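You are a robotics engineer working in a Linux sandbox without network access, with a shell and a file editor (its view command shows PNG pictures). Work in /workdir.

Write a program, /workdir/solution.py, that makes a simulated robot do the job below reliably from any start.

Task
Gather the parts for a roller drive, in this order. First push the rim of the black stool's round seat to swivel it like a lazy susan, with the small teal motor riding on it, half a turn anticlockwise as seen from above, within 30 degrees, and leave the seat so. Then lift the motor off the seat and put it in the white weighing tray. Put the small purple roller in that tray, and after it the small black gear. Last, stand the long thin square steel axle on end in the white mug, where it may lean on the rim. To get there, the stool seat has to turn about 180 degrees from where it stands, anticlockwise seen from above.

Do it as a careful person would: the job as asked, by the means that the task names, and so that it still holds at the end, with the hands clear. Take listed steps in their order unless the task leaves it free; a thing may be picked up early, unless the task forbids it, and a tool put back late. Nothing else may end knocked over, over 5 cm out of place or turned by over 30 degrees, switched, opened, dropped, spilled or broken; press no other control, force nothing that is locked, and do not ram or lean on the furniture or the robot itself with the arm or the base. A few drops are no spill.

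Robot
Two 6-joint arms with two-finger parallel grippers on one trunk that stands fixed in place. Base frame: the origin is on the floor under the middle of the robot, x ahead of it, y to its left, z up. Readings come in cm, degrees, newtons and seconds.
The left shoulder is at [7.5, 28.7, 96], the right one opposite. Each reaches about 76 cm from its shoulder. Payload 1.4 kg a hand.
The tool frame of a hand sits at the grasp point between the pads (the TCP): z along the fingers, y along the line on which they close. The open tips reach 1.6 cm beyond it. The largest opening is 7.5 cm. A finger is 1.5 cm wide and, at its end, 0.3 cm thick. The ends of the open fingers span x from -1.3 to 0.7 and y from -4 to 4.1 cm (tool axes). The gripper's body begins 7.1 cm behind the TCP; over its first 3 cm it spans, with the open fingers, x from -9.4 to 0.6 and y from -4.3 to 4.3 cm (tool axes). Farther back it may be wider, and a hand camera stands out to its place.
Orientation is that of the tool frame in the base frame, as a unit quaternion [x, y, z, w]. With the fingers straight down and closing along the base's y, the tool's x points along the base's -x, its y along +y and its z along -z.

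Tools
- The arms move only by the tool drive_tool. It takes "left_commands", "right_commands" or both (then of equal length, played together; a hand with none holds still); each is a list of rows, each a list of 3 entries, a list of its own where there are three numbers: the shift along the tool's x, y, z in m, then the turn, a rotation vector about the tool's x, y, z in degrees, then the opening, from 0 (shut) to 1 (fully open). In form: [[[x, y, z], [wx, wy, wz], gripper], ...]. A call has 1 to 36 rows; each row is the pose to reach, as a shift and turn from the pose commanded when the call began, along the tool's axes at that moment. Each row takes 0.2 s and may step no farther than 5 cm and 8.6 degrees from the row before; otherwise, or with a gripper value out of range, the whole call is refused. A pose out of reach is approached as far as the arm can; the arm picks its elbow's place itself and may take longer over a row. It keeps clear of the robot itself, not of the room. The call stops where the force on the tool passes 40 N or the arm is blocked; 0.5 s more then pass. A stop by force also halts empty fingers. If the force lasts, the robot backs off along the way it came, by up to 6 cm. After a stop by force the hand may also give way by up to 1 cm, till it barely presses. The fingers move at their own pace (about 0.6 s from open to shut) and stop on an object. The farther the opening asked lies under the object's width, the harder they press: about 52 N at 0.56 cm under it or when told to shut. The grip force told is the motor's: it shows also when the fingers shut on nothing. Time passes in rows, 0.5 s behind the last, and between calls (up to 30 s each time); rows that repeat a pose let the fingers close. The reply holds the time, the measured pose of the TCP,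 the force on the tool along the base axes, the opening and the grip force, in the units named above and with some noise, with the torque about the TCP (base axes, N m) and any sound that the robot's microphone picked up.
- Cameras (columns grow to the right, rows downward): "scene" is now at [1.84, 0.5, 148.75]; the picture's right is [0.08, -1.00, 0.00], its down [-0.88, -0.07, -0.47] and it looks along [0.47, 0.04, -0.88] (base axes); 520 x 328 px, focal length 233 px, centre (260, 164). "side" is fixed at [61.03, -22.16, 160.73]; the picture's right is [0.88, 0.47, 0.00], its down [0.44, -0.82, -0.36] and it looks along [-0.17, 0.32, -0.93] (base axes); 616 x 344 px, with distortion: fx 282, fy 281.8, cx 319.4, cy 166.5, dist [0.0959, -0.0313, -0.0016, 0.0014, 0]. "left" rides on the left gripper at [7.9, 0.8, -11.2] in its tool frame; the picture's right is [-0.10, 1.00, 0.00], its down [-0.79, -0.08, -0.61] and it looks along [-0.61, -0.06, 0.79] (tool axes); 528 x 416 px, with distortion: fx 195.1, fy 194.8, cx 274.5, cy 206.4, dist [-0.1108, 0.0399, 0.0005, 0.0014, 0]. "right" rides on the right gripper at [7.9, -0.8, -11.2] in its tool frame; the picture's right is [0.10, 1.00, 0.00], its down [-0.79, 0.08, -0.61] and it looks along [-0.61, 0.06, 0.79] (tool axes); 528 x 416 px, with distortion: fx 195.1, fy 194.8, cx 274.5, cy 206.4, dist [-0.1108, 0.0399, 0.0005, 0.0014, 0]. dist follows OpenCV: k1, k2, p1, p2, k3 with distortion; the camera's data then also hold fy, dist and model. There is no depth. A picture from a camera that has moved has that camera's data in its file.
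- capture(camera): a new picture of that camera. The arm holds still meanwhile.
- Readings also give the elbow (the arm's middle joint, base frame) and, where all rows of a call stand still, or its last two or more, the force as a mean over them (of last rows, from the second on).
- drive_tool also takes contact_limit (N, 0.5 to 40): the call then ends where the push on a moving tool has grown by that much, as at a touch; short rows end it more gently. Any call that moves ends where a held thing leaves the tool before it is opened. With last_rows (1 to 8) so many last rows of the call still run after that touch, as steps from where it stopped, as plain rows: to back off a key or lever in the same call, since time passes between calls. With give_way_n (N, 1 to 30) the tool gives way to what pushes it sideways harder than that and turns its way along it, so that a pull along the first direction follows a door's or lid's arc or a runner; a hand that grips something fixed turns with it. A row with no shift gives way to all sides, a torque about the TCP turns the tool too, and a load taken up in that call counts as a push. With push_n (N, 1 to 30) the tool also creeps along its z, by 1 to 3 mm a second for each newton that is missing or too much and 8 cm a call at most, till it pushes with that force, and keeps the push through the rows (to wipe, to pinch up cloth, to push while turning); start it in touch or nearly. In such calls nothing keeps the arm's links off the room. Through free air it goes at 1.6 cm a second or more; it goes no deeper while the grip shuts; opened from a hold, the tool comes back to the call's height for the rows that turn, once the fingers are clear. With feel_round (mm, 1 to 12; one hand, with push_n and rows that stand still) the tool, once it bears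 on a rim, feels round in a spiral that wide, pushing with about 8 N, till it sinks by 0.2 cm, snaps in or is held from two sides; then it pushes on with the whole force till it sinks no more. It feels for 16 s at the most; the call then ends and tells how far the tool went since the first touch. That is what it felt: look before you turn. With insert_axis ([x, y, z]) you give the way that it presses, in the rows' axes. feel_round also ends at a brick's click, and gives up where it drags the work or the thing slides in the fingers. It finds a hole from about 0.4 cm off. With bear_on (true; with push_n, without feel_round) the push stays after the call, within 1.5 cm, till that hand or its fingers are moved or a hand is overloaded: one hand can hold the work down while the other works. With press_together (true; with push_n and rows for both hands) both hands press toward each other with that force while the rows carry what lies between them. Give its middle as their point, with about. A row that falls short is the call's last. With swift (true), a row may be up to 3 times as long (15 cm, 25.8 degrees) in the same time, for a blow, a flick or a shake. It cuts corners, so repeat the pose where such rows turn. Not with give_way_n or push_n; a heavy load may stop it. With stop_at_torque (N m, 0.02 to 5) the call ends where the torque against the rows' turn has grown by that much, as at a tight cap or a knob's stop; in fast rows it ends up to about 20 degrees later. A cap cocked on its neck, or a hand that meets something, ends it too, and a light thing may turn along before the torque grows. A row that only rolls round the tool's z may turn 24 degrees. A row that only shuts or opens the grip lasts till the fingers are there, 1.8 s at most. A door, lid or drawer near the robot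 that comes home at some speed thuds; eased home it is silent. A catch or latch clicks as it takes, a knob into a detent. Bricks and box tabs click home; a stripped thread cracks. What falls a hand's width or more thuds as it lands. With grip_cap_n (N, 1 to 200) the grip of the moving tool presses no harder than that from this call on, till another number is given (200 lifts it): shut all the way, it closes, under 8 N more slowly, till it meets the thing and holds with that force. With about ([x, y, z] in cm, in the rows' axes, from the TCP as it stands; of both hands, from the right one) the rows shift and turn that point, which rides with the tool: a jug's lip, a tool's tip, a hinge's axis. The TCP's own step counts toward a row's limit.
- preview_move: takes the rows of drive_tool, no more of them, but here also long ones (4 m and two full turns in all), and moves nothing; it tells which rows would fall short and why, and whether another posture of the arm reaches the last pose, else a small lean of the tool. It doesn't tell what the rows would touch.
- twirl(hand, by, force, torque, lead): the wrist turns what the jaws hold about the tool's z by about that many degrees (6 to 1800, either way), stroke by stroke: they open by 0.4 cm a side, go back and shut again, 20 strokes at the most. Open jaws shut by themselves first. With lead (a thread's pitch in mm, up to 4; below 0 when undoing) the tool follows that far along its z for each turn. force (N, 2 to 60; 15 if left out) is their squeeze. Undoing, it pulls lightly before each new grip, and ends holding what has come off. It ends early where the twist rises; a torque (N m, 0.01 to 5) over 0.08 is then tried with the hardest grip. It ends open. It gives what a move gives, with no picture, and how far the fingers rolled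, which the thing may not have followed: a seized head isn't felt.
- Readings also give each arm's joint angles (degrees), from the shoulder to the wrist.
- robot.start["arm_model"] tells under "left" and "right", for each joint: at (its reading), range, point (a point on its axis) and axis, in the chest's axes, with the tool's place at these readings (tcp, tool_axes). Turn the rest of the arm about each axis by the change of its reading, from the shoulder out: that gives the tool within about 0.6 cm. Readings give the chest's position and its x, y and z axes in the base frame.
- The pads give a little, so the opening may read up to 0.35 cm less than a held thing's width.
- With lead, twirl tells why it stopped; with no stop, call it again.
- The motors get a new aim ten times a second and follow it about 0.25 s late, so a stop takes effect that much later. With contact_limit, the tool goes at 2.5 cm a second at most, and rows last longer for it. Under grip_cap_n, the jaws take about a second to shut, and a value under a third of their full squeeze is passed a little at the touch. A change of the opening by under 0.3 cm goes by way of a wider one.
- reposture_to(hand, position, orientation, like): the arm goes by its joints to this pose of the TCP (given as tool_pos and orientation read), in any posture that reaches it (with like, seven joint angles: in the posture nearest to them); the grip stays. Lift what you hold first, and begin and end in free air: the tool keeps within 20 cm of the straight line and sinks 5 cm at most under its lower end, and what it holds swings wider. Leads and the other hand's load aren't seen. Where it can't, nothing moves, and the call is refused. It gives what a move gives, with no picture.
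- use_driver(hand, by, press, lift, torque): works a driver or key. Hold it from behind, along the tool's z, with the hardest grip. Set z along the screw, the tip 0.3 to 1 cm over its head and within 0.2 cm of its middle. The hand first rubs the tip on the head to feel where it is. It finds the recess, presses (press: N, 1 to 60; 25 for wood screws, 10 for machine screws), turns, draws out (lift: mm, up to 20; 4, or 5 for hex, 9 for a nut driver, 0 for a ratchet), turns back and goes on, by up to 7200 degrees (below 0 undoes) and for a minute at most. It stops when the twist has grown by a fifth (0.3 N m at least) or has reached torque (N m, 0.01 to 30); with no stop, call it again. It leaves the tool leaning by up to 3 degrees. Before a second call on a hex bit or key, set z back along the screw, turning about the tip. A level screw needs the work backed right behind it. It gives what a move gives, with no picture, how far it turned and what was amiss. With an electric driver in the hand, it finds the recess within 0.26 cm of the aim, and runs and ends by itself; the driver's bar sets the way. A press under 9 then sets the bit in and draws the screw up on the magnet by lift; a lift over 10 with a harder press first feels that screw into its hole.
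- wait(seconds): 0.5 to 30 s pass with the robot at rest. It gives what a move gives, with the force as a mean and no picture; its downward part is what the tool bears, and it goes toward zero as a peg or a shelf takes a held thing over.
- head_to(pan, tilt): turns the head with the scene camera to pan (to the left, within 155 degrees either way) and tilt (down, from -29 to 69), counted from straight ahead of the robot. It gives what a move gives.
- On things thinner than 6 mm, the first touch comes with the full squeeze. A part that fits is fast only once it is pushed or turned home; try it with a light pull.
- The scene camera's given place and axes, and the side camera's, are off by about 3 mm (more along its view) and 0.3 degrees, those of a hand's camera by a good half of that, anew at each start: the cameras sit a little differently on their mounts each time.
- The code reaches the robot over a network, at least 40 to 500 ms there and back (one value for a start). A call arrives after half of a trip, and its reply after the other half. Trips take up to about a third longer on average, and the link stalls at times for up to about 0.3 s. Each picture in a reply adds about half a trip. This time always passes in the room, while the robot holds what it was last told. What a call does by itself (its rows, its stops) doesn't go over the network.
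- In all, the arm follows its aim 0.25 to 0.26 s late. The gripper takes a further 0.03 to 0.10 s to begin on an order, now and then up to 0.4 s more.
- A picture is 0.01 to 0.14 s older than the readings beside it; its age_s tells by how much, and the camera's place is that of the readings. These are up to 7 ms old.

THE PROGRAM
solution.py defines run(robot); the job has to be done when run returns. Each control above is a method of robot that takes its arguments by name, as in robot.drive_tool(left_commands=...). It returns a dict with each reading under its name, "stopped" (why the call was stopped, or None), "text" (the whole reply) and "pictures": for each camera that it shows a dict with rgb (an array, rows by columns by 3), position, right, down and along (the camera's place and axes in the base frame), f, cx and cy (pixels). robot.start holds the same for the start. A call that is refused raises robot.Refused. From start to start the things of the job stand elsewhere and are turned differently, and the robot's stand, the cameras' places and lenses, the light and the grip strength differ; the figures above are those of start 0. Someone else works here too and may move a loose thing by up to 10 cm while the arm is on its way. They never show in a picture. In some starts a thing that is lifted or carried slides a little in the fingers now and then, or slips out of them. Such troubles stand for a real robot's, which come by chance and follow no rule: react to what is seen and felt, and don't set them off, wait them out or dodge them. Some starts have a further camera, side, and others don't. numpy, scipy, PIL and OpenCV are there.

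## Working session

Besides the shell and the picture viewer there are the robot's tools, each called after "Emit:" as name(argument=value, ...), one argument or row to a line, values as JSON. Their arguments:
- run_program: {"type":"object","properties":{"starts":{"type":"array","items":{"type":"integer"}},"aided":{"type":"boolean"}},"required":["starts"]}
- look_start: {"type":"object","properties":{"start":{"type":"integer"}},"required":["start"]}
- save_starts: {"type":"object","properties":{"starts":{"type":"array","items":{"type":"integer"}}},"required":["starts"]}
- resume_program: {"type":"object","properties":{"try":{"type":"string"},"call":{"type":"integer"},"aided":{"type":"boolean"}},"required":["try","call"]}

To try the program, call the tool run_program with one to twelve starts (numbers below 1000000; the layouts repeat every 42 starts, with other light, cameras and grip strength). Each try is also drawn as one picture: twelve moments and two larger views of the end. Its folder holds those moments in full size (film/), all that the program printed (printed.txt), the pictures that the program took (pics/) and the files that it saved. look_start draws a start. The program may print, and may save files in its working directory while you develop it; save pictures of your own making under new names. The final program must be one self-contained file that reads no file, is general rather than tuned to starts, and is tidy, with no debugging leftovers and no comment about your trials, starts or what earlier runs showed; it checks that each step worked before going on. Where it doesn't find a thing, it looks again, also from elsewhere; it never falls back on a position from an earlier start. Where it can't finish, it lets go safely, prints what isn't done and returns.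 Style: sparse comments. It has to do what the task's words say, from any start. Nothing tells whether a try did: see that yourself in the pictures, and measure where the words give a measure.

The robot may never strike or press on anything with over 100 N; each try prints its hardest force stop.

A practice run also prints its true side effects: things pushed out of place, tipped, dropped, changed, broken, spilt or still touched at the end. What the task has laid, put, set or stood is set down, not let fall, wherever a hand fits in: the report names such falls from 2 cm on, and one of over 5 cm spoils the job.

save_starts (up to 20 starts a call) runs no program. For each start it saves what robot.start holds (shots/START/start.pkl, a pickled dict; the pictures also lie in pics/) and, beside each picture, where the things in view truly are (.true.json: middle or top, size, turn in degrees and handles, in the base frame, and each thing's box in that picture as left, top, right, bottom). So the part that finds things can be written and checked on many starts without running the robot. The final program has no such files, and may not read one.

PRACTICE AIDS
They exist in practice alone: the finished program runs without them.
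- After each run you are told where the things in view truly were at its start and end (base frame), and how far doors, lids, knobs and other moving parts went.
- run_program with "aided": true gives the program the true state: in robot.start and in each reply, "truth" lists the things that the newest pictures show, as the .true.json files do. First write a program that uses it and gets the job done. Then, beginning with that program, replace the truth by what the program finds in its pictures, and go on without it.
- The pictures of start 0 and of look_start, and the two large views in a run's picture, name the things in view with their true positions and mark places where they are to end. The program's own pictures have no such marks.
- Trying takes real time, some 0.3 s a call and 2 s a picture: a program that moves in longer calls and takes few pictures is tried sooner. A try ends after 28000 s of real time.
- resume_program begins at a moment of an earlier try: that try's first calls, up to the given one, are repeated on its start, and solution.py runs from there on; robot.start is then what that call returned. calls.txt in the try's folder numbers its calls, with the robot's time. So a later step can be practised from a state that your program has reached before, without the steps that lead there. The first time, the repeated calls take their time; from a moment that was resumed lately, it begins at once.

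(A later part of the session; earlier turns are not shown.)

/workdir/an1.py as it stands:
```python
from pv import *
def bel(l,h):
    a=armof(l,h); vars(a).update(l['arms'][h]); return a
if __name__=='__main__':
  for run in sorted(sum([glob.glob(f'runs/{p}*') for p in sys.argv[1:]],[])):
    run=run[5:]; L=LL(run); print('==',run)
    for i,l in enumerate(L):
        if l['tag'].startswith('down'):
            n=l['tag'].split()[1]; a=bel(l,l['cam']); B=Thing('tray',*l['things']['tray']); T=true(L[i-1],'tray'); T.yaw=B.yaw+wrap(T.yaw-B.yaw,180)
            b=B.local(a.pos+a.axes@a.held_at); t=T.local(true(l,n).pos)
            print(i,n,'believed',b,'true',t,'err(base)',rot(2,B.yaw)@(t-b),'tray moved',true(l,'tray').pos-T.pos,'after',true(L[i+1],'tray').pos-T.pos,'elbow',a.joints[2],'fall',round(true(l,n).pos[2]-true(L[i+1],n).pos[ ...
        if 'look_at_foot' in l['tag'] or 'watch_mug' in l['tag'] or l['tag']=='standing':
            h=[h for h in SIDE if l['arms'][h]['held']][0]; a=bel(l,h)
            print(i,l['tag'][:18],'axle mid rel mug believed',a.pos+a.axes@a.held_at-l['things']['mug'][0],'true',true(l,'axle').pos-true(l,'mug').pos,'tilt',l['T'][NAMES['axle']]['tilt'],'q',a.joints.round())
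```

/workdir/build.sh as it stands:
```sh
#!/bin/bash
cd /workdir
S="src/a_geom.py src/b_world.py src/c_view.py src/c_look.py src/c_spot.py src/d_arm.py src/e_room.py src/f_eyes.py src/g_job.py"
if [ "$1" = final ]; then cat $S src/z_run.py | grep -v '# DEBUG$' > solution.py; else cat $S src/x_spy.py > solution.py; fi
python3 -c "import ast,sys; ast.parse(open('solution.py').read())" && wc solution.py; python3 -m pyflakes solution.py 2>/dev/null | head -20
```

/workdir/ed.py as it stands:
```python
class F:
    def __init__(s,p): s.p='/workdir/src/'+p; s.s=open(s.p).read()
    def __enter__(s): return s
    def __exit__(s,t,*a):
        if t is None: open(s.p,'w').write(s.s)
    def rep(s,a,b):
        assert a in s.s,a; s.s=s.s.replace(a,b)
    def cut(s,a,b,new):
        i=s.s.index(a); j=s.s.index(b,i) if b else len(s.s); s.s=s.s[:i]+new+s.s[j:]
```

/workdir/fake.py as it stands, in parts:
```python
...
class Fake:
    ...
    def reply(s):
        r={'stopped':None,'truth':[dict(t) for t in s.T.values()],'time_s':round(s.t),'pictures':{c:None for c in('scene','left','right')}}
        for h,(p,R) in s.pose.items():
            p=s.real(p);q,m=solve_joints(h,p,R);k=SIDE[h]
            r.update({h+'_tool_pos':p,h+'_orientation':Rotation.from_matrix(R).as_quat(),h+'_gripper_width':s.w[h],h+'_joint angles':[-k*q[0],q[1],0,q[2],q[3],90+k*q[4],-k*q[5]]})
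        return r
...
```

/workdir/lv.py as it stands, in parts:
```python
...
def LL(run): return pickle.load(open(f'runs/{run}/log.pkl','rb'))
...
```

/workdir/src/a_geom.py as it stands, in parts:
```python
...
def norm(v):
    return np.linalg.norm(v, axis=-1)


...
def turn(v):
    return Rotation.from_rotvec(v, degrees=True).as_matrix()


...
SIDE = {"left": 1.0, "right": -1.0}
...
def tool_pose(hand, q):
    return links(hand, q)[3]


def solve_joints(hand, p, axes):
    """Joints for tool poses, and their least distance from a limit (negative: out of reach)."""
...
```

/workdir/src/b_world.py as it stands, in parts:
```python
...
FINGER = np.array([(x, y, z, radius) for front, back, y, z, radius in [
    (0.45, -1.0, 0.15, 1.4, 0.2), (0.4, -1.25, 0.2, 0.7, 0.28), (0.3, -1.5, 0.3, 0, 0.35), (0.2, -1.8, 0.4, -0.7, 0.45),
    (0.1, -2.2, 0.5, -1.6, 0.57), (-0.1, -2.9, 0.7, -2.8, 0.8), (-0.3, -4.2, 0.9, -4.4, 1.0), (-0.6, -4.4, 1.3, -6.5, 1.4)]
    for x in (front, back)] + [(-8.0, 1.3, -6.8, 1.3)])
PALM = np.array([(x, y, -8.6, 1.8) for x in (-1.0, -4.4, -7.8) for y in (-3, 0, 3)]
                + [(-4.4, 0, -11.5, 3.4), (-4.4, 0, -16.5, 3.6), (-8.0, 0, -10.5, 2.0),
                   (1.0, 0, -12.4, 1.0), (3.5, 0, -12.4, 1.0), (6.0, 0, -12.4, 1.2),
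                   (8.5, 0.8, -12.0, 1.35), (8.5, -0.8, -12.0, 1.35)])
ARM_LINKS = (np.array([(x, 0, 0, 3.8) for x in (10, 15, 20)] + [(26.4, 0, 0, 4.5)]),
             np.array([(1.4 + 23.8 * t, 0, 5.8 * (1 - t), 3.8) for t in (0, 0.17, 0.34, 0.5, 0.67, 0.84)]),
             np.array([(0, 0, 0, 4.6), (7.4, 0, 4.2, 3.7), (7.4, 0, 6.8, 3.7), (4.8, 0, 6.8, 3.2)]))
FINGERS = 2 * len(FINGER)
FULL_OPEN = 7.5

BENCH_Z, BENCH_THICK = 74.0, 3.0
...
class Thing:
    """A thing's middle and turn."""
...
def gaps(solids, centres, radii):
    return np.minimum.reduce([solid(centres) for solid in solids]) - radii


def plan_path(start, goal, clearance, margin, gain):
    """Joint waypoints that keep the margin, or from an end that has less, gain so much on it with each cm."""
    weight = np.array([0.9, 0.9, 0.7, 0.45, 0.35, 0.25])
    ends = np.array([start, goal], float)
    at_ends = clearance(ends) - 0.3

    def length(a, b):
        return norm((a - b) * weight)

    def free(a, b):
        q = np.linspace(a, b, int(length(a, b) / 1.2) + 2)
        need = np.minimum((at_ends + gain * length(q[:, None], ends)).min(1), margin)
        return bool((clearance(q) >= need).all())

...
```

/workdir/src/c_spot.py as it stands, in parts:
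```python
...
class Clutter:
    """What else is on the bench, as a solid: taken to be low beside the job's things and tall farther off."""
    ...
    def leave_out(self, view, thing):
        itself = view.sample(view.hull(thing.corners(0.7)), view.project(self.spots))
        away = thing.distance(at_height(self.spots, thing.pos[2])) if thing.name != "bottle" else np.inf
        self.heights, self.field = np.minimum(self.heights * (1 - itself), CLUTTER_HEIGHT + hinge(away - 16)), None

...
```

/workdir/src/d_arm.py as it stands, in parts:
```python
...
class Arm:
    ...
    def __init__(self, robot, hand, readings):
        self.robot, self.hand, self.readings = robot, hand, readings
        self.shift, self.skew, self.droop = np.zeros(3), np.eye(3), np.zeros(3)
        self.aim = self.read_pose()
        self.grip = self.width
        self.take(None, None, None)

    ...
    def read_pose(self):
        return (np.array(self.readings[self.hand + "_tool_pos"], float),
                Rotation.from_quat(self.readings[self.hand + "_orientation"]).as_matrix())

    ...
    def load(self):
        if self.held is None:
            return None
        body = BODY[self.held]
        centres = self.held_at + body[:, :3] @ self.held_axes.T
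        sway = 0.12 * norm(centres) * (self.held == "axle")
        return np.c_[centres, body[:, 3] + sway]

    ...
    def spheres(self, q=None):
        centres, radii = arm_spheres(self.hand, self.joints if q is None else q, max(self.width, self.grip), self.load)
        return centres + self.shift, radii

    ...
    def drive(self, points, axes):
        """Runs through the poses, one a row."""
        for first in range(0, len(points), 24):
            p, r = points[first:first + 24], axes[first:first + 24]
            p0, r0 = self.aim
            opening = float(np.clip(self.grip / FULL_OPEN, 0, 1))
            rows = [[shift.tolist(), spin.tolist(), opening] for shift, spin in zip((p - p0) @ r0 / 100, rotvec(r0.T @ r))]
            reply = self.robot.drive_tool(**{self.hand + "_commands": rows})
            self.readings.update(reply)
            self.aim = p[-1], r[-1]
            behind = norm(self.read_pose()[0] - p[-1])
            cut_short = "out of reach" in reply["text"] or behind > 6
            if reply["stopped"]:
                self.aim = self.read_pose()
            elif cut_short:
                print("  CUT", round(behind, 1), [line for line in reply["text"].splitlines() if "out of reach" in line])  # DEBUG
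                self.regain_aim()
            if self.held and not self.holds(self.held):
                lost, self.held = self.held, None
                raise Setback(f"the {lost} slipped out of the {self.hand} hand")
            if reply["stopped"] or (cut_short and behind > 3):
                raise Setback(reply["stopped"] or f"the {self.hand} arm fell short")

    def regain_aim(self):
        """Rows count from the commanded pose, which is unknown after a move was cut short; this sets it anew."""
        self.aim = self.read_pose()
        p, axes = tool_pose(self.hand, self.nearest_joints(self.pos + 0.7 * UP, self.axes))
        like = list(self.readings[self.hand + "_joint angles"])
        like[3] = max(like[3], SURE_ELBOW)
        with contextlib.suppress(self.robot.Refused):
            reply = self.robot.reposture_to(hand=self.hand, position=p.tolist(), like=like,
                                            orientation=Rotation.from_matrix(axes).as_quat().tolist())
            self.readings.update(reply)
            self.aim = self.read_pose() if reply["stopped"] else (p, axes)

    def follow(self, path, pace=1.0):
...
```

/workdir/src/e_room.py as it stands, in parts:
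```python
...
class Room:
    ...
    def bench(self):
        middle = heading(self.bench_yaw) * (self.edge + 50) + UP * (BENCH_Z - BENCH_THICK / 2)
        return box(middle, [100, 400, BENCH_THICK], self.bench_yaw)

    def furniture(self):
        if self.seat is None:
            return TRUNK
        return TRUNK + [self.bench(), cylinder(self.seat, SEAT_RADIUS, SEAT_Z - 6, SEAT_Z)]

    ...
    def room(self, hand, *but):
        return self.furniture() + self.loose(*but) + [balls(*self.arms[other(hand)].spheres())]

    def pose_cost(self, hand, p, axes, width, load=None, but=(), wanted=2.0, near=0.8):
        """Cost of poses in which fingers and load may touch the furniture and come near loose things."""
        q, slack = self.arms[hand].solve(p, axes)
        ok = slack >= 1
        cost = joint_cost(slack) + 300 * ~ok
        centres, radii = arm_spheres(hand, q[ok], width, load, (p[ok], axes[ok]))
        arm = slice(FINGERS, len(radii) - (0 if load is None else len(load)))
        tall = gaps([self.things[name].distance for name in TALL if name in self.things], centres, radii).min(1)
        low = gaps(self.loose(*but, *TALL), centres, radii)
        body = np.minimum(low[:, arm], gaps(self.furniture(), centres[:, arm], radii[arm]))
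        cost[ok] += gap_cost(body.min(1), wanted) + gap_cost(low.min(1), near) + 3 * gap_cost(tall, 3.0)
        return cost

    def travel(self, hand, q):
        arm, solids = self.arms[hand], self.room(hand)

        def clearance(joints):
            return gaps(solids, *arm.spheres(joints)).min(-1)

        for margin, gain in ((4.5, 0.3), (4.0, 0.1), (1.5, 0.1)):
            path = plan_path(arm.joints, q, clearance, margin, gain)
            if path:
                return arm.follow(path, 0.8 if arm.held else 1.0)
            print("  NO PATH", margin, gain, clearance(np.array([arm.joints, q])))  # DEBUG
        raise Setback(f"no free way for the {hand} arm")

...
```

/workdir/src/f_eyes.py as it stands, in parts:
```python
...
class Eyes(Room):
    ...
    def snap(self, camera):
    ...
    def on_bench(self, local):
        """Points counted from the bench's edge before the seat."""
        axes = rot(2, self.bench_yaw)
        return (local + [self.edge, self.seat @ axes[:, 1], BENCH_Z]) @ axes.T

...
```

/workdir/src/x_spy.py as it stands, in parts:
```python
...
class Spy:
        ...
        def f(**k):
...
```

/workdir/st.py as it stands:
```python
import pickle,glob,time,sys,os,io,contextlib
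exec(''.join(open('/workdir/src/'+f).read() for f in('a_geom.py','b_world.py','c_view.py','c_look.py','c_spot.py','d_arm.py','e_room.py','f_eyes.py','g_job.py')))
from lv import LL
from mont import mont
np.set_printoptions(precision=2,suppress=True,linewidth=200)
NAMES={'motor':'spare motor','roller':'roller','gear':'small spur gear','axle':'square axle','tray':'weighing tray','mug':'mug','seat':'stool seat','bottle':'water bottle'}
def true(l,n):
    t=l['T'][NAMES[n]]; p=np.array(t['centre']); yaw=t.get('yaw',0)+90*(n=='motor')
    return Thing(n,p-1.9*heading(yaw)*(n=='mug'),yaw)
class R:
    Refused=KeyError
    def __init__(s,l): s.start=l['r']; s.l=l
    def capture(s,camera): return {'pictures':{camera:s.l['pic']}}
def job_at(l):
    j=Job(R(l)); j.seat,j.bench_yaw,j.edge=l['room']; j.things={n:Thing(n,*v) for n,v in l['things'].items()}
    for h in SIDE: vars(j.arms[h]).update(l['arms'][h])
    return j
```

```bash
cd /workdir && cat > t39.py <<'E'
from an1 import *
for run in sorted(sum([glob.glob(f'runs/{p}*') for p in sys.argv[1:]],[])):
    if not os.path.exists(run+'/moves.pkl'): continue
    M=pickle.load(open(run+'/moves.pkl','rb')); txt=open(run+'/out.txt').read(); out=[]
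    for h in SIDE:
        e=[]
        for m,nx in zip(M,M[1:]+[None]):
            k=m['k'].get(h+'_commands')
            if k and 'follow' in m['tag'] and len(k)<24:
                A=bel(m,h); e.append(A.read_pose()[0]-(A.aim[0]+A.aim[1]@k[-1][0]*100))
        e=np.array(e); out.append(f"{h[0]} z {e[:,2].min():.1f}..{e[:,2].max():.1f} xy {norm(e[:,:2]).max():.1f}")
    if 'STOP' in txt or 'CUT' in txt or max(float(o.split('..')[1].split()[0]) for o in out)>1.0: print(run[5:],*out,'STOP'*txt.count('STOP'),'CUT'*txt.count('CUT'))
E
python3 t39.py 017 018 019 02
```

```text
017_start106 l z -2.5..0.8 xy 0.9 r z -25.7..0.7 xy 52.2 STOP CUT
017_start119 l z -1.4..0.8 xy 0.7 r z -24.6..0.9 xy 47.7 STOP CUT
017_start48 l z -1.2..0.7 xy 0.7 r z -0.7..0.4 xy 0.5 STOPSTOP CUTCUT
017_start61 l z -1.5..0.9 xy 0.9 r z -1.0..0.5 xy 0.4  CUT
017_start66 l z -2.2..1.1 xy 1.3 r z -1.0..0.4 xy 0.4  
018_start48 l z -1.0..0.9 xy 1.0 r z -0.5..1.3 xy 0.5 STOPSTOP 
018_start83 l z -16.4..1.0 xy 43.5 r z -0.3..0.4 xy 0.4  CUT
018_start96 l z -2.9..0.8 xy 1.0 r z -4.7..0.4 xy 8.1 STOPSTOP CUTCUT
019_start86 l z -1.7..1.1 xy 1.0 r z -0.5..0.7 xy 0.5  
019_start97 l z -1.6..6.5 xy 6.3 r z -1.9..0.7 xy 0.4  CUTCUTCUTCUT
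020_start58 l z -1.7..1.2 xy 1.0 r z -0.2..0.3 xy 0.6 STOP 
020_start82 l z -2.2..0.6 xy 0.8 r z -0.9..0.5 xy 0.4 STOP 
020_start96 l z -1.6..0.9 xy 0.8 r z -1.1..0.6 xy 0.6  CUT
020_start97 l z -2.2..2.3 xy 0.9 r z -0.3..0.4 xy 0.5 STOP 
021_start120 l z -1.9..1.3 xy 0.9 r z -0.7..0.6 xy 0.8 STOP CUT
021_start128 l z -2.5..0.8 xy 0.8 r z -20.3..0.5 xy 51.6 STOP 
021_start138 l z -2.5..1.3 xy 0.8 r z -28.5..0.4 xy 47.6 STOP 
021_start82 l z -1.7..1.5 xy 1.2 r z -0.5..0.2 xy 0.8 STOP 
023_start1008 l z -2.3..0.6 xy 0.9 r z -0.4..0.5 xy 0.6  CUT
024_start1002 l z -1.8..3.1 xy 1.1 r z 0.1..0.6 xy 0.4 STOPSTOP CUT
```

```bash
cd /workdir && python3 - <<'E'
from ed import F
with F('d_arm.py') as f:
    f.rep('''        self.aim = self.read_pose()
        self.grip = self.width''','''        self.aim, self.aim_known = self.read_pose(), True
        self.grip = self.width''')
    f.rep('''            if reply["stopped"]:
                self.aim = self.read_pose()
            elif cut_short:
''','''            if reply["stopped"] or cut_short:
                self.aim, self.aim_known = self.read_pose(), False
            if cut_short and not reply["stopped"]:
''')
    f.rep('''which is unknown after a move was cut short; this sets it anew."""
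        self.aim = self.read_pose()
''','''which is unknown after a move was stopped or cut short; this sets it anew."""
''')
    f.rep('''            self.aim = self.read_pose() if reply["stopped"] else (p, axes)
''','''            self.aim_known = not reply["stopped"]
            self.aim = (p, axes) if self.aim_known else self.read_pose()
''')
with F('b_world.py') as f:
    f.rep('''def plan_path(start, goal, clearance, margin, gain):
    """Joint waypoints that keep the margin, or from an end that has less, gain so much on it with each cm."""''',
'''def plan_path(start, goal, clearance, margins, gains):
    """Joint waypoints that keep the margins, or from an end that has less, gain so much on them with each cm."""''')
    f.rep('''(at_ends + gain * length(q[:, None], ends)).min(1), margin)''','''(at_ends + np.multiply.outer(length(q[:, None], ends), gains)).min(1), margins)''')
with F('e_room.py') as f:
    f.rep('''            return gaps(solids, *arm.spheres(joints)).min(-1)

        for margin, gain in ((4.5, 0.3), (4.0, 0.1), (1.5, 0.1)):
            path = plan_path(arm.joints, q, clearance, margin, gain)
''','''            """Of the whole arm from everything, and of fingers and load from the bench, whose edge could catch them."""
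            centres, radii = arm.spheres(joints)
            tips = np.r_[:FINGERS, SPHERES:len(radii)]
            return np.stack([gaps(solids, centres, radii).min(1), gaps([self.bench()], centres[:, tips], radii[tips]).min(1)], 1)

        for margins, gains in (((4.5, 7), (0.3, 0.3)), ((4, 7), (0.1, 0.3)), ((4, 4), (0.1, 0.1)), ((1.5, 1.5), (0.1, 0.1))):
            path = plan_path(arm.joints, q, clearance, margins, gains)
''')
    f.rep('print("  NO PATH", margin, gain, clearance(np.array([arm.joints, q])))','print("  NO PATH", margins, gains, clearance(np.array([arm.joints, q])).ravel())')
    f.rep('''        arm, solids = self.arms[hand], self.room(hand)

        def clearance''','''        arm, solids = self.arms[hand], self.room(hand)
        if not arm.aim_known:
            arm.regain_aim()

        def clearance''')
    f.rep("arm = slice(FINGERS, len(radii) - (0 if load is None else len(load)))","arm = slice(FINGERS, SPHERES)")
with F('b_world.py') as f:
    f.rep("FINGERS = 2 * len(FINGER)\n","FINGERS = 2 * len(FINGER)\nSPHERES = FINGERS + len(PALM) + sum(map(len, ARM_LINKS))\n")
E
grep -n "def bench" -A8 src/e_room.py
```

```text
39:    def bench(self):
40-        middle = heading(self.bench_yaw) * (self.edge + 50) + UP * (BENCH_Z - BENCH_THICK / 2)
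41-        return box(middle, [100, 400, BENCH_THICK], self.bench_yaw)
42-
43-    def furniture(self):
44-        if self.seat is None:
45-            return TRUNK
46-        return TRUNK + [self.bench(), cylinder(self.seat, SEAT_RADIUS, SEAT_Z - 6, SEAT_Z)]
47-
```

```bash
cd /workdir && python3 - <<'E'
from ed import F
with F('e_room.py') as f:
    f.rep('gaps([self.bench()], centres[:, tips]','gaps(self.furniture(), centres[:, tips]')
    f.rep('from the bench, whose edge could catch them','from the furniture, whose edges could catch them')
E
cat > t40.py <<'E'
from st import *
import collections
stat=collections.Counter()
for run in sorted(sum([glob.glob(f'runs/{p}*') for p in sys.argv[1:]],[])):
    M=pickle.load(open(run+'/moves.pkl','rb')); L=LL(run[5:])
    l0=[l for l in L if l['room'][0] is not None][0]; j=job_at(L[1]); j.seat,j.bench_yaw,j.edge=l0['room']; view=j.snap('scene')
    cl=Clutter(view,j.on_bench(np.array([2,-90,0])),j.bench_yaw)
    for n,v in l0['things'].items(): cl.leave_out(view,Thing(n,*v))
    i=1
    while i<len(M):
        m=M[i]
        if 'follow' not in m['tag'] or m['n']<l0['n']: i+=1; continue
        h='left' if 'left_commands' in m['k'] else 'right'; k=i
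        if h+'_commands' not in m['k']: i+=1; continue
        while len(M[k]['k'][h+'_commands'])==24 and k+1<len(M) and M[k+1]['tag']==m['tag'] and h+'_commands' in M[k+1]['k']: k+=1
        l=dict([x for x in L if x['n']>M[k]['n']][:1][0] if L[-1]['n']>M[k]['n'] else L[-1]); l['r']=M[i-1]['r']; l['arms']=m['arms']; j=job_at(l); j.clutter=cl
        p0,r0=M[k]['arms'][h]['aim']; row=M[k]['k'][h+'_commands'][-1]; q=solve_joints(h,p0+r0@row[0]*100,r0@turn(row[1]))[0]
        a=j.arms[h]; a.grip=row[2]*7.5; got=[]; a.follow=lambda path,pace: got.append(path); t=time.time()
        with contextlib.redirect_stdout(io.StringIO()) as f:
            try: j.travel(h,q)
            except Setback: pass
        lev=f.getvalue().count('NO PATH'); stat[lev]+=1
        if got:
            qq=np.vstack([np.linspace(x,y,20) for x,y in zip(got[0],got[0][1:])]); P=tool_pose(h,qq)[0]; ln=norm(np.diff(P,axis=0)).sum()
            old=np.vstack([x['arms'][h]['aim'][0]+np.array([r[0] for r in x['k'][h+'_commands']])@x['arms'][h]['aim'][1].T*100 for x in M[i:k+1]]); lo=norm(np.diff(old,axis=0)).sum()
        if lev>1 or ln>1.4*lo+10: print(run[5:],m['n'],h,a.held,m['tag'][4:7],'level',lev,f'len {ln:.0f} was {lo:.0f} t {time.time()-t:.0f}',f.getvalue().splitlines()[-1:],flush=True)
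        i=k+1
print(stat)
E
timeout 550 python3 t40.py 023_start1001 023_start1002 023_start1007 > o1.txt 2>&1 & timeout 550 python3 t40.py 024 021_start120 021_start71 > o2.txt 2>&1; wait; cat o1.txt o2.txt
```

```text
023_start1007 48 left None ['go', 'pick:motor', 'gather:motor'] level 2 len 67 was 89 t 25 ['  NO PATH (4, 7) (0.1, 0.3) [12.75 17.28  3.03  5.62]']
Counter({0: 67, 1: 15, 2: 1})
021_start120 59 right None ['go', 'pick:motor', 'gather:motor'] level 2 len 85 was 84 t 19 ['  NO PATH (4, 7) (0.1, 0.3) [12.75 17.19  2.33  3.07]']
021_start120 90 right None ['go', 'pick:motor', 'gather:motor'] level 2 len 126 was 87 t 25 ['  NO PATH (4, 7) (0.1, 0.3) [12.76 17.63  1.89  3.14]']
Counter({0: 87, 1: 24, 2: 2})
```

```bash
cd /workdir && cat runs/01[3-9]_*/out.txt runs/02*/out.txt runs/022*/printed.txt | grep "^Setback\|^The \|^Not done" | sed 's/row [0-9]*/row N/; s/left/X/; s/right/X/' | cut -c1-110 | sort | uniq -c | sort -rn; grep -l "motor slipped" runs/*/out.txt runs/*/printed.txt; cat src/c_look.py
```

```text
     15 Setback: the gear caught on the tray's rim
     14 Setback: the roller did not show where it was expected
     14 Setback: the roller caught on the tray's rim
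      8 Setback: the gear did not show where it was expected
      8 Setback: the fingers missed the axle
      8 Setback: the axle slipped out of the X hand
      7 Setback: the axle did not go into the mug
      7 Setback: the X arm fell short
      6 Setback: stopped in row N (X hand): the held thing X the tool; the commanded pose is now the measured one
      3 Setback: stopped in row N (X hand): the force on the tool passed its limit at 40 N (the readings are from afte
      3 Not done: stand the axle in the mug
      2 The roller was let go in the tray, but shows neither there nor anywhere else.
      2 Setback: the motor did not show where it was expected
      2 Setback: the fingers missed the roller
      2 Setback: the fingers missed the motor
      2 Setback: the axle does not show between the hands
      2 Setback: the axle cannot be brought over the mug
      2 Setback: stopped in row N (X hand): the arm was blocked; the commanded pose is now the measured one
      2 Not done: put the roller in the tray; put the gear in the tray; stand the axle in the mug
      1 The axle was let go in the mug, but shows neither there nor anywhere else.
      1 Setback: the tray did not show where it was expected
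      1 Setback: the roller slipped out of the X hand
      1 Setback: the mug is not in sight
      1 Setback: the mug has moved
      1 Setback: the motor slipped out of the X hand
      1 Not done: put the gear in the tray; stand the axle in the mug
runs/021_start120/out.txt
runs/021_start120/printed.txt
def block(size, spacing):
    return prism(oblong(-size[0] / 2, size[0] / 2, size[1]), -size[2] / 2, size[2] / 2, spacing)


def girdle(corners, spacing):
    """A level line round a prism, seen on the sides that face the camera."""
    return [piece for a, b in zip(corners, np.roll(corners, -1, 0)) for piece in pieces(a, b, np.cross(b - a, UP), 0 * UP, spacing)]


def stripe(x0, x1):
    return pieces(heading(0.0) * x0, heading(0.0) * x1, UP, 0 * UP, 0.7)


def handle_edges():
    angles = np.radians(np.linspace(-90, 90, 9))
    bow = np.c_[4.6 + 2.8 * np.cos(angles), 0 * angles, 1.0 + 2.9 * np.sin(angles)]
    return [piece for a, b in zip(bow, bow[1:]) for piece in pieces(a, b, UP, 0 * UP, 2)]


MOTOR_EDGES = ([piece for piece in prism(oblong(-3.1, 2.3, 3.57), -1.64, 1.58, 0.8) if piece[0][0] < 2.29]
               + [piece for piece in prism(oblong(2.3, 3.1, 3.88), -1.65, 1.65, 0.8) if piece[0][0] > 2.31])
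AXLE_TOP = loop(oblong(-AXLE_LENGTH / 2, AXLE_LENGTH / 2, 0.64, 0.32), 0.8)
OUTLINES = {
    "seat": Outline((prism(ring(SEAT_RADIUS, 40), -1.0, 2.3, 3), {DARKER: 1})),
    "bench": Outline((loop(oblong(0, 1, 110), 2)[-55:], {DARKER: -1}), (loop(oblong(0, 1, 110, -BENCH_THICK), 2)[-55:], {EDGE: 0.6})),
    "far tray": Outline((block(TRAY, 1.5), {EDGE: 0.5, BLUER: 0.5}), (loop(oblong(-6.13, 6.13, 9.26, 2.25), 1.2), {BRIGHT_LINE: 1.3})),
    "motor": Outline((MOTOR_EDGES, {EDGE: 0.8, BLUER: 0.2}),
                     (loop(oblong(-3.1, 2.3, 3.57, 1.58), 0.8), {EDGE: 0.3, BLUER: 0.2}),
                     (loop(oblong(2.3, 3.1, 3.88, 1.65), 0.8), {DARKER: -0.5}),
                     (loop(oblong(-1.27, 0.55, 2.69, 1.58), 0.6), {DARKER: -1.5})),
    "roller": Outline((prism(ring(1.16, 16), -0.87, 0.87, 0.7), {DARKER: 1})),
    "gear": Outline((prism(ring(1.96), -0.56, 0.56, 0.7), {DARKER: 1})),
    "axle": Outline((AXLE_TOP, {BLUER: 1}), ([piece for piece in AXLE_TOP if piece[1][1]], {BLUER: 2}),
                    ([piece for piece in block([AXLE_LENGTH, 0.64, 0.64], 0.8) if piece[1][1]], {DARKER: 3})),
    "held axle": Outline((block(OBLONGS["axle"], 0.7), {EDGE: 1})),
    "axle end": Outline((stripe(0.5, 10), {DARK_LINE: 1}), (stripe(10, 19.5), {DARK_LINE: 0.3}), (stripe(-3.5, -1), {DARK_LINE: -1.5}),
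                        (loop(oblong(0, 10, 1.3), 0.7), {BLUER: 0.4}), (loop(oblong(0, 10, 0.6), 0.7)[-1:], {DARKER: 6})),
    "tray": Outline((block(TRAY, 1.2), {EDGE: 0.6, BLUER: 0.4}),
                    (loop(oblong(-6.13, 6.13, 9.26, 2.25), 1.2), {BRIGHT_LINE: 0.8}),
                    (loop(oblong(-6.0, 6.0, 9.0, 2.25), 1.2), {DARKER: 0.5}),
                    (girdle(oblong(-6.25, 6.25, 9.5, -2.0), 1.2), {DARK_LINE: 0.5})),
    "mug": Outline((prism(ring(RADIUS["mug"]), -4.75, 4.75, 2.4), {EDGE: 0.5}), (loop(ring(3.4, z=4.75), 2), {DARKER: 1}),
                   (loop(ring(3.75, z=4.75), 2), {BRIGHT_LINE: 1})),
    "handle": Outline((handle_edges(), {BRIGHT_LINE: 1})),
}
```

```bash
cd /workdir && ./build.sh
```

```text
 1933 11615 95947 solution.py
```

Emit:
run_program(
  starts=[1002,48,58,82,120,128],
  aided=true,
)

```text
start 1002: the program ran to its end; ended at 613 s after 256 calls; force stops 0; side effects: none; picture: runs/025_start1002/film.png
truly, at the start (base frame, cm): stool seat middle [50.0, 0.0, 46.3], turned to 0.0 degrees (shut 0.0, open 360.0); spare motor middle [47.0, 2.4, 51.1], turned -58.0 degrees; weighing tray middle [77.6, 7.5, 76.2], turned -80.0 degrees; roller middle [61.7, 1.7, 75.0], turned -144.0 degrees; small spur gear middle [62.4, 12.4, 74.6], turned 105.0 degrees; square axle middle [72.1, -20.0, 74.3], turned 0.0 degrees; mug middle [71.8, 20.0, 78.7], turned 0.0 degrees; lid middle [62.0, 35.0, 95.0], turned -90.0 degrees
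truly, at the end (base frame, cm): stool seat middle [50.0, 0.0, 46.3], turned to 183.6 degrees (shut 0.0, open 360.0); spare motor middle [77.9, 7.5, 75.9], turned 96.0 degrees; weighing tray middle [77.2, 8.5, 76.2], turned -83.0 degrees; roller middle [80.0, 12.0, 75.3], turned -69.0 degrees; small spur gear middle [76.0, 11.3, 74.9], turned 89.0 degrees; square axle middle [67.4, 19.0, 83.1], turned -164.0 degrees; mug middle [71.8, 20.0, 78.7], turned 0.0 degrees; lid middle [62.0, 35.0, 95.0], turned -90.0 degrees
truly, parts that move: stool seat turns from 0 (shut) to 360 (open) degrees: 0 at the start, 0 to 183.6 on the way, 183.6 at the end; surface cleaner trigger turns from 0 (shut) to 20 (open) degrees: -0 at the start, -0 to -0 on the way, -0 at the end; lift stick turns from -24 (shut) to 24 (open) degrees: -0 at the start, -0 to -0 on the way, -0 at the end; claw button slides from 0 (shut) to 2 (open) mm: -0 at the start, -0 to -0 on the way, -0 at the end; controller power button slides from 0 (shut) to 2 (open) mm: -0 at the start, -0 to -0 on the way, -0 at the end; conveyor button slides from 0 (shut) to 2 (open) mm: -0 at the start, -0 to -0 on the way, -0 at the end; power strip switch turns from -9 (shut) to 9 (open) degrees: -9 at the start, -9 to -9 on the way, -9 at the end; drive stick turns from -24 (shut) to 24 (open) degrees: 0 at the start, 0 to 0 on the way, 0 at the end
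Setback: the roller did not show where it was expected
Done.

start 48: the program ran to its end; ended at 744 s after 313 calls; force stops 2, the hardest at 40 N; side effects: none; picture: runs/025_start48/film.png
truly, at the start (base frame, cm): stool seat middle [45.0, 0.0, 46.3], turned to -0.0 degrees (shut 0.0, open 360.0); spare motor middle [48.7, 5.8, 51.1], turned -166.0 degrees; weighing tray middle [76.2, 7.2, 76.2], turned -7.0 degrees; roller middle [52.3, -1.6, 75.0], turned -91.0 degrees; small spur gear middle [65.1, 10.3, 74.6], turned 69.0 degrees; square axle middle [67.1, -20.0, 74.3], turned 0.0 degrees; mug middle [56.1, 19.4, 78.7], turned -169.0 degrees; lid middle [57.0, 35.0, 95.0], turned -90.0 degrees; water bottle middle [57.0, 35.0, 84.6], turned -90.0 degrees
truly, at the end (base frame, cm): stool seat middle [45.0, 0.0, 46.3], turned to 187.5 degrees (shut 0.0, open 360.0); spare motor middle [75.2, 6.2, 75.9], turned 77.0 degrees; weighing tray middle [76.3, 7.9, 76.2], turned -7.0 degrees; roller middle [74.2, 10.5, 75.3], turned -35.0 degrees; small spur gear middle [79.3, 10.1, 74.9], turned 71.0 degrees; square axle middle [55.8, 21.7, 83.1], turned 140.0 degrees; mug middle [56.2, 19.4, 78.7], turned -169.0 degrees; lid middle [57.0, 35.0, 95.0], turned -90.0 degrees; water bottle middle [57.0, 35.0, 84.6], turned -90.0 degrees; hood flap middle [59.8, -65.2, 113.0], turned to 0.0 degrees (shut 0.0, open -75.0)
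truly, parts that move: stool seat turns from 0 (shut) to 360 (open) degrees: -0 at the start, -0 to 187.5 on the way, 187.5 at the end; hood flap turns from 0 (shut) to -75 (open) degrees: 0 at the start, 0 to 0 on the way, 0 at the end; lift stick turns from -24 (shut) to 24 (open) degrees: -0 at the start, -0 to -0 on the way, 0 at the end; power strip switch turns from -9 (shut) to 9 (open) degrees: -9 at the start, -9 to -9 on the way, -9 at the end; drive stick turns from -24 (shut) to 24 (open) degrees: 0 at the start, 0 to 0 on the way, -0 at the end; claw button slides from 0 (shut) to 2 (open) mm: -0 at the start, -0 to -0 on the way, -0 at the end; controller power button slides from 0 (shut) to 2 (open) mm: -0 at the start, -0 to -0 on the way, -0 at the end; surface cleaner trigger turns from 0 (shut) to 20 (open) degrees: -0 at the start, -0 to -0 on the way, -0 at the end
Setback: the fingers missed the roller
Done.

start 58: the program ran to its end; ended at 552 s after 251 calls; force stops 0; side effects: none; picture: runs/025_start58/film.png
truly, at the start (base frame, cm): stool seat middle [45.0, 0.0, 46.3], turned to -0.0 degrees (shut 0.0, open 360.0); spare motor middle [43.1, -5.0, 51.1], turned 42.0 degrees; weighing tray middle [72.7, 3.0, 76.2], turned -95.0 degrees; roller middle [56.9, 1.2, 75.0], turned -84.0 degrees; small spur gear middle [55.5, 7.7, 74.6], turned -1.0 degrees; square axle middle [67.1, -20.0, 74.3], turned 0.0 degrees; mug middle [69.5, 15.3, 78.7], turned 0.0 degrees; lid middle [57.0, 35.0, 95.0], turned -90.0 degrees; water bottle middle [57.0, 35.0, 84.6], turned -90.0 degrees
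truly, at the end (base frame, cm): stool seat middle [45.0, 0.0, 46.3], turned to 177.7 degrees (shut 0.0, open 360.0); spare motor middle [72.7, 0.4, 75.9], turned -111.0 degrees; weighing tray middle [72.7, 3.0, 76.2], turned -95.0 degrees; roller middle [71.4, 5.7, 75.6], turned -30.0 degrees; small spur gear middle [75.2, 4.7, 74.9], turned 19.0 degrees; square axle middle [65.7, 17.2, 83.2], turned 141.0 degrees; mug middle [69.5, 15.3, 78.7], turned 0.0 degrees; lid middle [57.0, 35.0, 95.0], turned -90.0 degrees; hood flap middle [59.8, -65.2, 113.0], turned to 0.0 degrees (shut 0.0, open -75.0); water bottle middle [57.0, 35.0, 84.6], turned -90.0 degrees
truly, parts that move: stool seat turns from 0 (shut) to 360 (open) degrees: -0 at the start, -0.1 to 177.7 on the way, 177.7 at the end; hood flap turns from 0 (shut) to -75 (open) degrees: 0 at the start, 0 to 0 on the way, 0 at the end; omni wheel turns from 0 (shut) to 360 (open) degrees: 0 at the start, 0 to 0 on the way, 0 at the end; rear clamp turns from -40 (shut) to 0 (open) degrees: 0 at the start, 0 to 0 on the way, 0 at the end; omni wheel turns from 0 (shut) to 360 (open) degrees: 0 at the start, 0 to 0 on the way, 0 at the end; air vent button slides from 0 (shut) to 2 (open) mm: -0 at the start, -0 to -0 on the way, -0 at the end; omni wheel turns from 0 (shut) to 360 (open) degrees: 0 at the start, 0 to 0 on the way, 0 at the end; lift stick turns from -24 (shut) to 24 (open) degrees: -0 at the start, -0 to -0 on the way, 0 at the end
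Done.

start 82: the program ran to its end; ended at 612 s after 263 calls; force stops 1, the hardest at 40 N; side effects: none; picture: runs/025_start82/film.png
truly, at the start (base frame, cm): stool seat middle [45.0, 0.0, 46.3], turned to -0.0 degrees (shut 0.0, open 360.0); spare motor middle [51.3, 2.3, 51.1], turned -58.0 degrees; weighing tray middle [67.7, 1.9, 76.2], turned 7.0 degrees; roller middle [55.4, -10.2, 75.0], turned 169.0 degrees; small spur gear middle [51.0, 12.9, 74.6], turned 105.0 degrees; square axle middle [67.1, -20.0, 74.3], turned 0.0 degrees; mug middle [65.9, 16.4, 78.7], turned 1.0 degrees; lid middle [57.0, 35.0, 95.0], turned -90.0 degrees; water bottle middle [57.0, 35.0, 84.6], turned -90.0 degrees
truly, at the end (base frame, cm): stool seat middle [45.0, 0.0, 46.3], turned to 173.5 degrees (shut 0.0, open 360.0); spare motor middle [70.1, 1.7, 75.9], turned 49.0 degrees; weighing tray middle [67.7, 1.9, 76.2], turned 7.0 degrees; roller middle [65.9, -1.2, 75.3], turned -161.0 degrees; small spur gear middle [64.7, 2.7, 74.9], turned -169.0 degrees; square axle middle [62.1, 18.3, 83.0], turned 134.0 degrees; mug middle [65.9, 16.4, 78.7], turned 1.0 degrees; lid middle [57.0, 35.0, 95.0], turned -90.0 degrees; water bottle middle [57.0, 35.0, 84.6], turned -90.0 degrees; hood flap middle [59.8, -65.2, 113.0], turned to 0.0 degrees (shut 0.0, open -75.0)
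truly, parts that move: stool seat turns from 0 (shut) to 360 (open) degrees: -0 at the start, -0.1 to 173.5 on the way, 173.5 at the end; hood flap turns from 0 (shut) to -75 (open) degrees: 0 at the start, 0 to 0 on the way, 0 at the end; omni wheel turns from 0 (shut) to 360 (open) degrees: 0 at the start, 0 to 0 on the way, 0 at the end; rear clamp turns from -40 (shut) to 0 (open) degrees: 0 at the start, 0 to 0 on the way, 0 at the end; omni wheel turns from 0 (shut) to 360 (open) degrees: 0 at the start, 0 to 0 on the way, 0 at the end; air vent button slides from 0 (shut) to 2 (open) mm: -0 at the start, -0 to -0 on the way, -0 at the end; omni wheel turns from 0 (shut) to 360 (open) degrees: 0 at the start, 0 to 0 on the way, 0 at the end; omni wheel turns from 0 (shut) to 360 (open) degrees: 0 at the start, 0 to 0 on the way, 0 at the end
Done.

start 120: the program ran to its end; ended at 626 s after 261 calls; force stops 0; side effects: none; picture: runs/025_start120/film.png
truly, at the start (base frame, cm): stool seat middle [50.0, 0.0, 46.3], turned to 0.0 degrees (shut 0.0, open 360.0); spare motor middle [47.0, 2.4, 51.1], turned -58.0 degrees; weighing tray middle [77.6, 7.5, 76.2], turned -80.0 degrees; roller middle [61.7, 1.7, 75.0], turned -144.0 degrees; small spur gear middle [62.4, 12.4, 74.6], turned 105.0 degrees; square axle middle [72.1, -20.0, 74.3], turned 0.0 degrees; mug middle [71.8, 20.0, 78.7], turned 0.0 degrees; lid middle [62.0, 35.0, 95.0], turned -90.0 degrees; water bottle middle [62.0, 35.0, 84.6], turned -90.0 degrees
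truly, at the end (base frame, cm): stool seat middle [50.0, 0.0, 46.3], turned to 185.7 degrees (shut 0.0, open 360.0); spare motor middle [78.0, 7.3, 75.9], turned 104.0 degrees; weighing tray middle [77.5, 8.1, 76.2], turned -82.0 degrees; roller middle [75.7, 11.2, 75.3], turned -103.0 degrees; small spur gear middle [78.4, 13.0, 76.3], turned 19.0 degrees; square axle middle [72.7, 19.1, 83.0], turned -12.0 degrees; mug middle [71.8, 20.0, 78.7], turned 0.0 degrees; lid middle [62.0, 35.0, 95.0], turned -90.0 degrees
truly, parts that move: stool seat turns from 0 (shut) to 360 (open) degrees: 0 at the start, -0.1 to 185.7 on the way, 185.7 at the end; surface cleaner trigger turns from 0 (shut) to 20 (open) degrees: -0 at the start, -0 to -0 on the way, -0 at the end; lift stick turns from -24 (shut) to 24 (open) degrees: -0 at the start, -0 to -0 on the way, -0 at the end; claw button slides from 0 (shut) to 2 (open) mm: -0 at the start, -0 to -0 on the way, -0 at the end; controller power button slides from 0 (shut) to 2 (open) mm: -0 at the start, -0 to -0 on the way, -0 at the end; conveyor button slides from 0 (shut) to 2 (open) mm: -0 at the start, -0 to -0 on the way, -0 at the end; drive stick turns from -24 (shut) to 24 (open) degrees: 0 at the start, 0 to 0 on the way, 0 at the end; power strip switch turns from -9 (shut) to 9 (open) degrees: -9 at the start, -9 to -9 on the way, -9 at the end
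Setback: the roller did not show where it was expected
Done.

start 128: the program ran to its end; ended at 565 s after 262 calls; force stops 0; side effects: none; picture: runs/025_start128/film.png
truly, at the start (base frame, cm): stool seat middle [50.0, 5.0, 46.3], turned to 0.0 degrees (shut 0.0, open 360.0); spare motor middle [59.4, -2.6, 51.1], turned 179.0 degrees; weighing tray middle [71.4, 9.2, 76.2], turned -94.0 degrees; roller middle [61.0, -5.8, 75.0], turned -8.0 degrees; small spur gear middle [55.9, 22.4, 74.6], turned -81.0 degrees; square axle middle [72.1, -15.0, 74.3], turned 0.0 degrees; mug middle [77.3, 21.4, 78.7], turned 0.0 degrees; lid middle [62.0, 40.0, 95.0], turned -90.0 degrees
truly, at the end (base frame, cm): stool seat middle [50.0, 5.0, 46.3], turned to 182.1 degrees (shut 0.0, open 360.0); spare motor middle [71.9, 6.6, 75.9], turned 78.0 degrees; weighing tray middle [71.5, 9.8, 76.2], turned -96.0 degrees; roller middle [74.5, 10.9, 75.3], turned -9.0 degrees; small spur gear middle [71.6, 12.2, 74.9], turned -36.0 degrees; square axle middle [73.5, 23.4, 83.0], turned 141.0 degrees; mug middle [77.3, 21.4, 78.7], turned 0.0 degrees; lid middle [62.0, 40.0, 95.0], turned -90.0 degrees
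truly, parts that move: stool seat turns from 0 (shut) to 360 (open) degrees: 0 at the start, -1.3 to 182.1 on the way, 182.1 at the end; hood flap turns from 0 (shut) to -75 (open) degrees: 0 at the start, 0 to 0 on the way, 0 at the end; omni wheel turns from 0 (shut) to 360 (open) degrees: 0 at the start, 0 to 0 on the way, 0 at the end; tank valve turns from 0 (shut) to 10 (open) degrees: 0 at the start, 0 to 0 on the way, 0 at the end; rear clamp turns from -40 (shut) to 0 (open) degrees: 0 at the start, 0 to 0 on the way, 0 at the end; lift stick turns from -24 (shut) to 24 (open) degrees: -0 at the start, -0 to -0 on the way, 0 at the end; power strip switch turns from -9 (shut) to 9 (open) degrees: -9 at the start, -9 to -9 on the way, -9 at the end; drive stick turns from -24 (shut) to 24 (open) degrees: 0 at the start, 0 to 0 on the way, -0 at the end
Setback: the motor slipped out of the left hand
Done.
```

```bash
cd /workdir && python3 t39.py 025; python3 t37.py 025; grep -n "STOP\|CUT\|NO PATH (4, [74]" runs/025_*/out.txt | cut -c1-230; grep -n -B14 -A6 "missed the roller" runs/025_start48/out.txt | cut -c1-200; grep -n -B5 -A5 "roller did not" runs/025_start1002/out.txt runs/025_start120/out.txt -h | cut -c1-200; grep -n -B5 -A8 "slipped" runs/025_start128/out.txt | cut -c1-200; grep -A2 "STOP" runs/025_start48/out.txt runs/025_start82/out.txt -h | cut -c1-200
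```

```text
025_start128 l z -2.4..0.7 xy 0.9 r z -0.3..0.6 xy 0.6 STOP 
025_start48 l z -1.3..0.9 xy 0.9 r z -0.1..0.2 xy 0.5 STOPSTOP 
025_start58 l z -2.8..1.3 xy 0.8 r z -0.4..0.4 xy 0.4  
025_start82 l z -2.3..0.8 xy 0.8 r z -0.8..0.1 xy 0.7 STOP 
025_start1002 bottle l:withdraw/put_in_mug 3.8@249 || mug l:let_go/put_in_tray 1.6@169 l:put_in_tray/gather 1.7@170
025_start120 bottle l:withdraw/put_in_mug 3.1@254 || mug l:let_go/put_in_tray 1.5@177 l:put_in_tray/gather 1.6@178
025_start128 bottle  || mug 
025_start48 bottle l:put_in_mug/stand_axle 3.8@305 l:withdraw/put_in_mug 3.8@306 || mug 
025_start58 bottle  || mug l:put_in_tray/gather 0.7@162 l:let_go/put_in_tray 0.7@164
025_start82 bottle l:pick/gather 4.1@162 || mug 
runs/025_start128/out.txt:34:  STOP 61 stopped in row 11 (left hand): the held thing left the tool; the commanded pose is now the measured one ['drive', 'run_through', 'follow', 'travel', 'go', 'face', 'put_in_tray:motor', 'gather
runs/025_start48/out.txt:9:  STOP 15 stopped in row 15 (left hand): the force on the tool passed its limit at 40 N (the readings are from after the stop); the commanded pose is now the measured one ['drive', 'run_through', 'stroke
runs/025_start48/out.txt:15:  STOP 29 stopped in row 11 (left hand): the force on the tool passed its limit at 40 N (the readings are from after the stop); the commanded pose is now the measured one ['drive', 'run_through', 'strok
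runs/025_start58/out.txt:29:  NO PATH (4, 7) (0.1, 0.3) [12.75 17.19  1.98  3.7 ]
runs/025_start82/out.txt:19:  STOP 36 stopped in row 12 (left hand): the force on the tool passed its limit at 40 N (the readings are from after the stop); the commanded pose is now the measured one ['drive', 'run_through', 'strok
58-  close tray left 0.85 shift [-0.64  0.34 -1.4 ] skew [-0.7  3.2  1. ]
59-    in tray motor 0.45
60-  tray has motor err [-0.05  0.05  0.  ] true local [-0.97 -1.31 -0.3 ] tilt 0
61-  spot roller [52.23 -2.   75.  ] err [-0.07 -0.4   0.  ] 0 pic 18 call 119 
62-pick roller left cost 0.0 way [-25.86  29.99  -0.01   0.  ] q [-32.  61.  66.  26. -14.  25.]
63-  MOVED roller [ 0.5 -8.2  0. ] -3.0 call 122
64-  close roller left 0.70 shift [ 1.13  3.82 -2.88] skew [2.1 0.4 1.3]
65-  close roller left 0.69 shift [-0.28  1.16 -0.12] skew [-0.3  0.3 -0.8]
66-    lower 0.2 at [ 0.1  -0.12  0.18] moved 0.82 droop [-0.1  -0.03 -0.53] F [2.7, -1.6, 2.0]
67-    lower 1.0 at [ 0.1  -0.08 -0.68] moved 0.86 droop [-0.1  -0.03 -0.53] F [-0.4, 1.2, 2.4]
68-    lower 1.8 at [ 0.09 -0.18 -1.42] moved 0.74 droop [-0.1  -0.03 -0.53] F [0.9, -0.2, 2.2]
69-    lower 2.6 at [ 0.05 -0.15 -2.1 ] moved 0.68 droop [-0.1  -0.03 -0.53] F [0.3, -0.1, 3.2]
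70-    lower 3.4 at [ 0.06 -0.12 -2.2 ] moved 0.10 droop [-0.1  -0.03 -0.53] F [-1.1, 1.9, 5.3]
71-  gripped roller w 0.0 obj [52.8, -9.8, 75.0] tilt 0 in read tool [-2.04 -0.63  3.  ] held_at None call 136 pic 21
72:Setback: the fingers missed the roller
73-  withdraw [56.34 58.37 21.32]
74-  spot roller [ 52.62 -10.17  75.  ] err [-0.18 -0.37  0.  ] 0 pic 22 call 141 
75-pick roller left cost 0.0 way [ 0.18 34.3   0.01  0.  ] q [-41.  70.  51.  25.   0.  -0.]
76-  close roller left 0.97 shift [-0.26  0.92 -1.38] skew [-0.4  0.1  0.3]
77-  close roller left 0.96 shift [ 0.09 -0.01  0.02] skew [ 0.4 -0.1 -1. ]
78-    lower 0.2 at [-0.04 -0.04  0.18] moved 0.80 droop [-0.24  0.04 -0.57] F [1.1, 0.2, 1.9]
46-pick roller left cost 0.1 way [-1.44 36.8   0.05  0.  ] q [-27.  70.  51.  22.  -1.   1.]
47-  MOVED roller [-0.3 -6.9  0. ] 1.0 call 93
48-  close roller left 0.70 shift [ 2.98  3.89 -2.64] skew [3.9 1.1 2.5]
49-  MOVED roller [ 0.  -0.7  0. ] 0.0 call 96
50-  spot roller [61.65 -5.85 75.  ] err [0.25 0.05 0.  ] 0 pic 17 call 96 
51:Setback: the roller did not show where it was expected
52-  spot roller [61.65 -5.85 75.  ] err [0.25 0.05 0.  ] 0 pic 18 call 97 
53-pick roller left cost 0.7 way [-0.62 46.12  0.09  0.  ] q [-33.  73.  50.  11.  -0.   1.]
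54-  close roller left 0.96 shift [ 0.91  0.82 -1.58] skew [ 1.8  1.4 -0.5]
55-  close roller left 0.95 shift [ 0.15  0.11 -0.07] skew [-0.3 -0.3 -1.9]
56-    lower 0.2 at [ 0.11 -0.06  0.53] moved 0.61 droop [ 0.06  0.05 -0.09] F [-8.1, 4.3, 2.2]
--
51-pick roller left cost 0.1 way [-0.78 36.58 -0.1   0.  ] q [-27.  70.  51.  23.  -1.   1.]
52-  MOVED roller [-3.9 -8.9  0. ] -4.0 call 86
53-  close roller left 0.39 shift [-3.5  -0.61 -0.37] skew [ 3.4 -0.6 -0. ]
54-  spot bottle [60.62 33.67 84.8 ] err [-1.38 -1.33  0.2 ] 0 pic 17 call 89 
55-  spot roller [57.63 -7.58 75.  ] err [-0.17 -0.38  0.  ] 0 pic 17 call 89 
56:Setback: the roller did not show where it was expected
57-  spot bottle [60.62 33.67 84.8 ] err [-1.38 -1.33  0.2 ] 0 pic 18 call 90 
58-  spot roller [57.64 -7.58 75.  ] err [-0.16 -0.38  0.  ] 0 pic 18 call 90 
59-pick roller left cost 0.3 way [ 0.35 40.02 -0.05  0.  ] q [-36.  71.  51.  18.   0.  -0.]
60-  close roller left 0.93 shift [-0.04  0.75 -1.69] skew [0.7 1.1 0.9]
61-  close roller left 0.92 shift [ 0.22 -0.15 -0.08] skew [ 0.1 -0.2  1.2]
30-  gripped motor w 3.74 obj [40.3, 12.3, 51.1] tilt 0 in read tool [0.71 0.08 0.84] held_at None call 57 pic 9
31-  lifted motor w 3.74 obj [39.4, 14.7, 55.6] tilt 2 in read tool [ 0.54 -0.11  1.  ] held_at [-0.13  0.    0.93] call 60 pic 10
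32-tray plan motor cost 2.6 [-2.02  0.08  0.   39.8   7.92 -7.76  3.58 -2.29  2.88  1.64] q [-21.  81.  32.  17.   9.  -9.]
33-  face left [-8.16 42.25  0.52 24.19] 1.4
34-  STOP 61 stopped in row 11 (left hand): the held thing left the tool; the commanded pose is now the measured one ['drive', 'run_through', 'follow', 'travel', 'go', 'face', 'put_in_tray:motor', 'ga
35:Setback: the motor slipped out of the left hand
36-  spot motor [43.52  7.39 51.15] err [ 0.42 -0.11  0.05] -0 pic 11 call 65 
37-pick motor left cost 0.4 way [105.22  23.61   6.67  -0.02] q [-28.  84.  84.   0. -21.  75.]
38-  close motor left 0.68 shift [ 0.5   0.51 -0.32] skew [-0.3  1.7  0.7]
39-  close motor left 0.68 shift [0.15 0.22 0.03] skew [-0.   0.3  0.6]
40-  gripped motor w 3.8 obj [43.1, 7.5, 51.2] tilt 1 in read tool [ 0.84 -0.19  0.93] held_at None call 76 pic 14
41-  lifted motor w 3.76 obj [42.2, 9.6, 55.6] tilt 1 in read tool [ 0.58 -0.33  1.1 ] held_at [-0.04 -0.    1.08] call 79 pic 15
42-tray plan motor cost 3.1 [-2.38  0.07  0.02 39.75  6.85 -8.23  1.73 -2.2   3.19  1.5 ] q [-21.  81.  32.  17.   8.  -9.]
43-  face left [-8.2  42.07  2.2  24.46] 1.4
  STOP 15 stopped in row 15 (left hand): the force on the tool passed its limit at 40 N (the readings are from after the stop); the commanded pose is now the measured one ['drive', 'run_through', 'str
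  left tw 0 107.5..162.5 touch 15.7 end 16.3 z 47.6 droop [-0.45  0.03 -0.32] F [-2.7, 9.1, 11.3] [-1.3, -0.4, 1.0]
  NO PATH (4.5, 7) (0.3, 0.3) [ 2.52  3.41 12.75 17.12]
--
  STOP 29 stopped in row 11 (left hand): the force on the tool passed its limit at 40 N (the readings are from after the stop); the commanded pose is now the measured one ['drive', 'run_through', 'str
  left tw 0 107.5..162.5 touch 15.7 end 15.9 z 48.1 droop [0. 0. 0.] F [-0.9, 8.0, 10.3] [-0.1, -0.1, -0.6]
  spot motor [41.74  5.69 51.15] err [-0.26 -0.51  0.05] 1 pic 3 call 31 
--
  STOP 36 stopped in row 12 (left hand): the force on the tool passed its limit at 40 N (the readings are from after the stop); the commanded pose is now the measured one ['drive', 'run_through', 'str
  left tw 0 107.5..165.0 touch 15.9 end 16.6 z 47.9 droop [-0.34  0.04 -0.37] F [-2.7, 9.6, 10.6] [0.5, 0.7, -0.4]
  spot motor [41.91  6.24 51.15] err [0.11 0.34 0.05] -1 pic 4 call 38 
```

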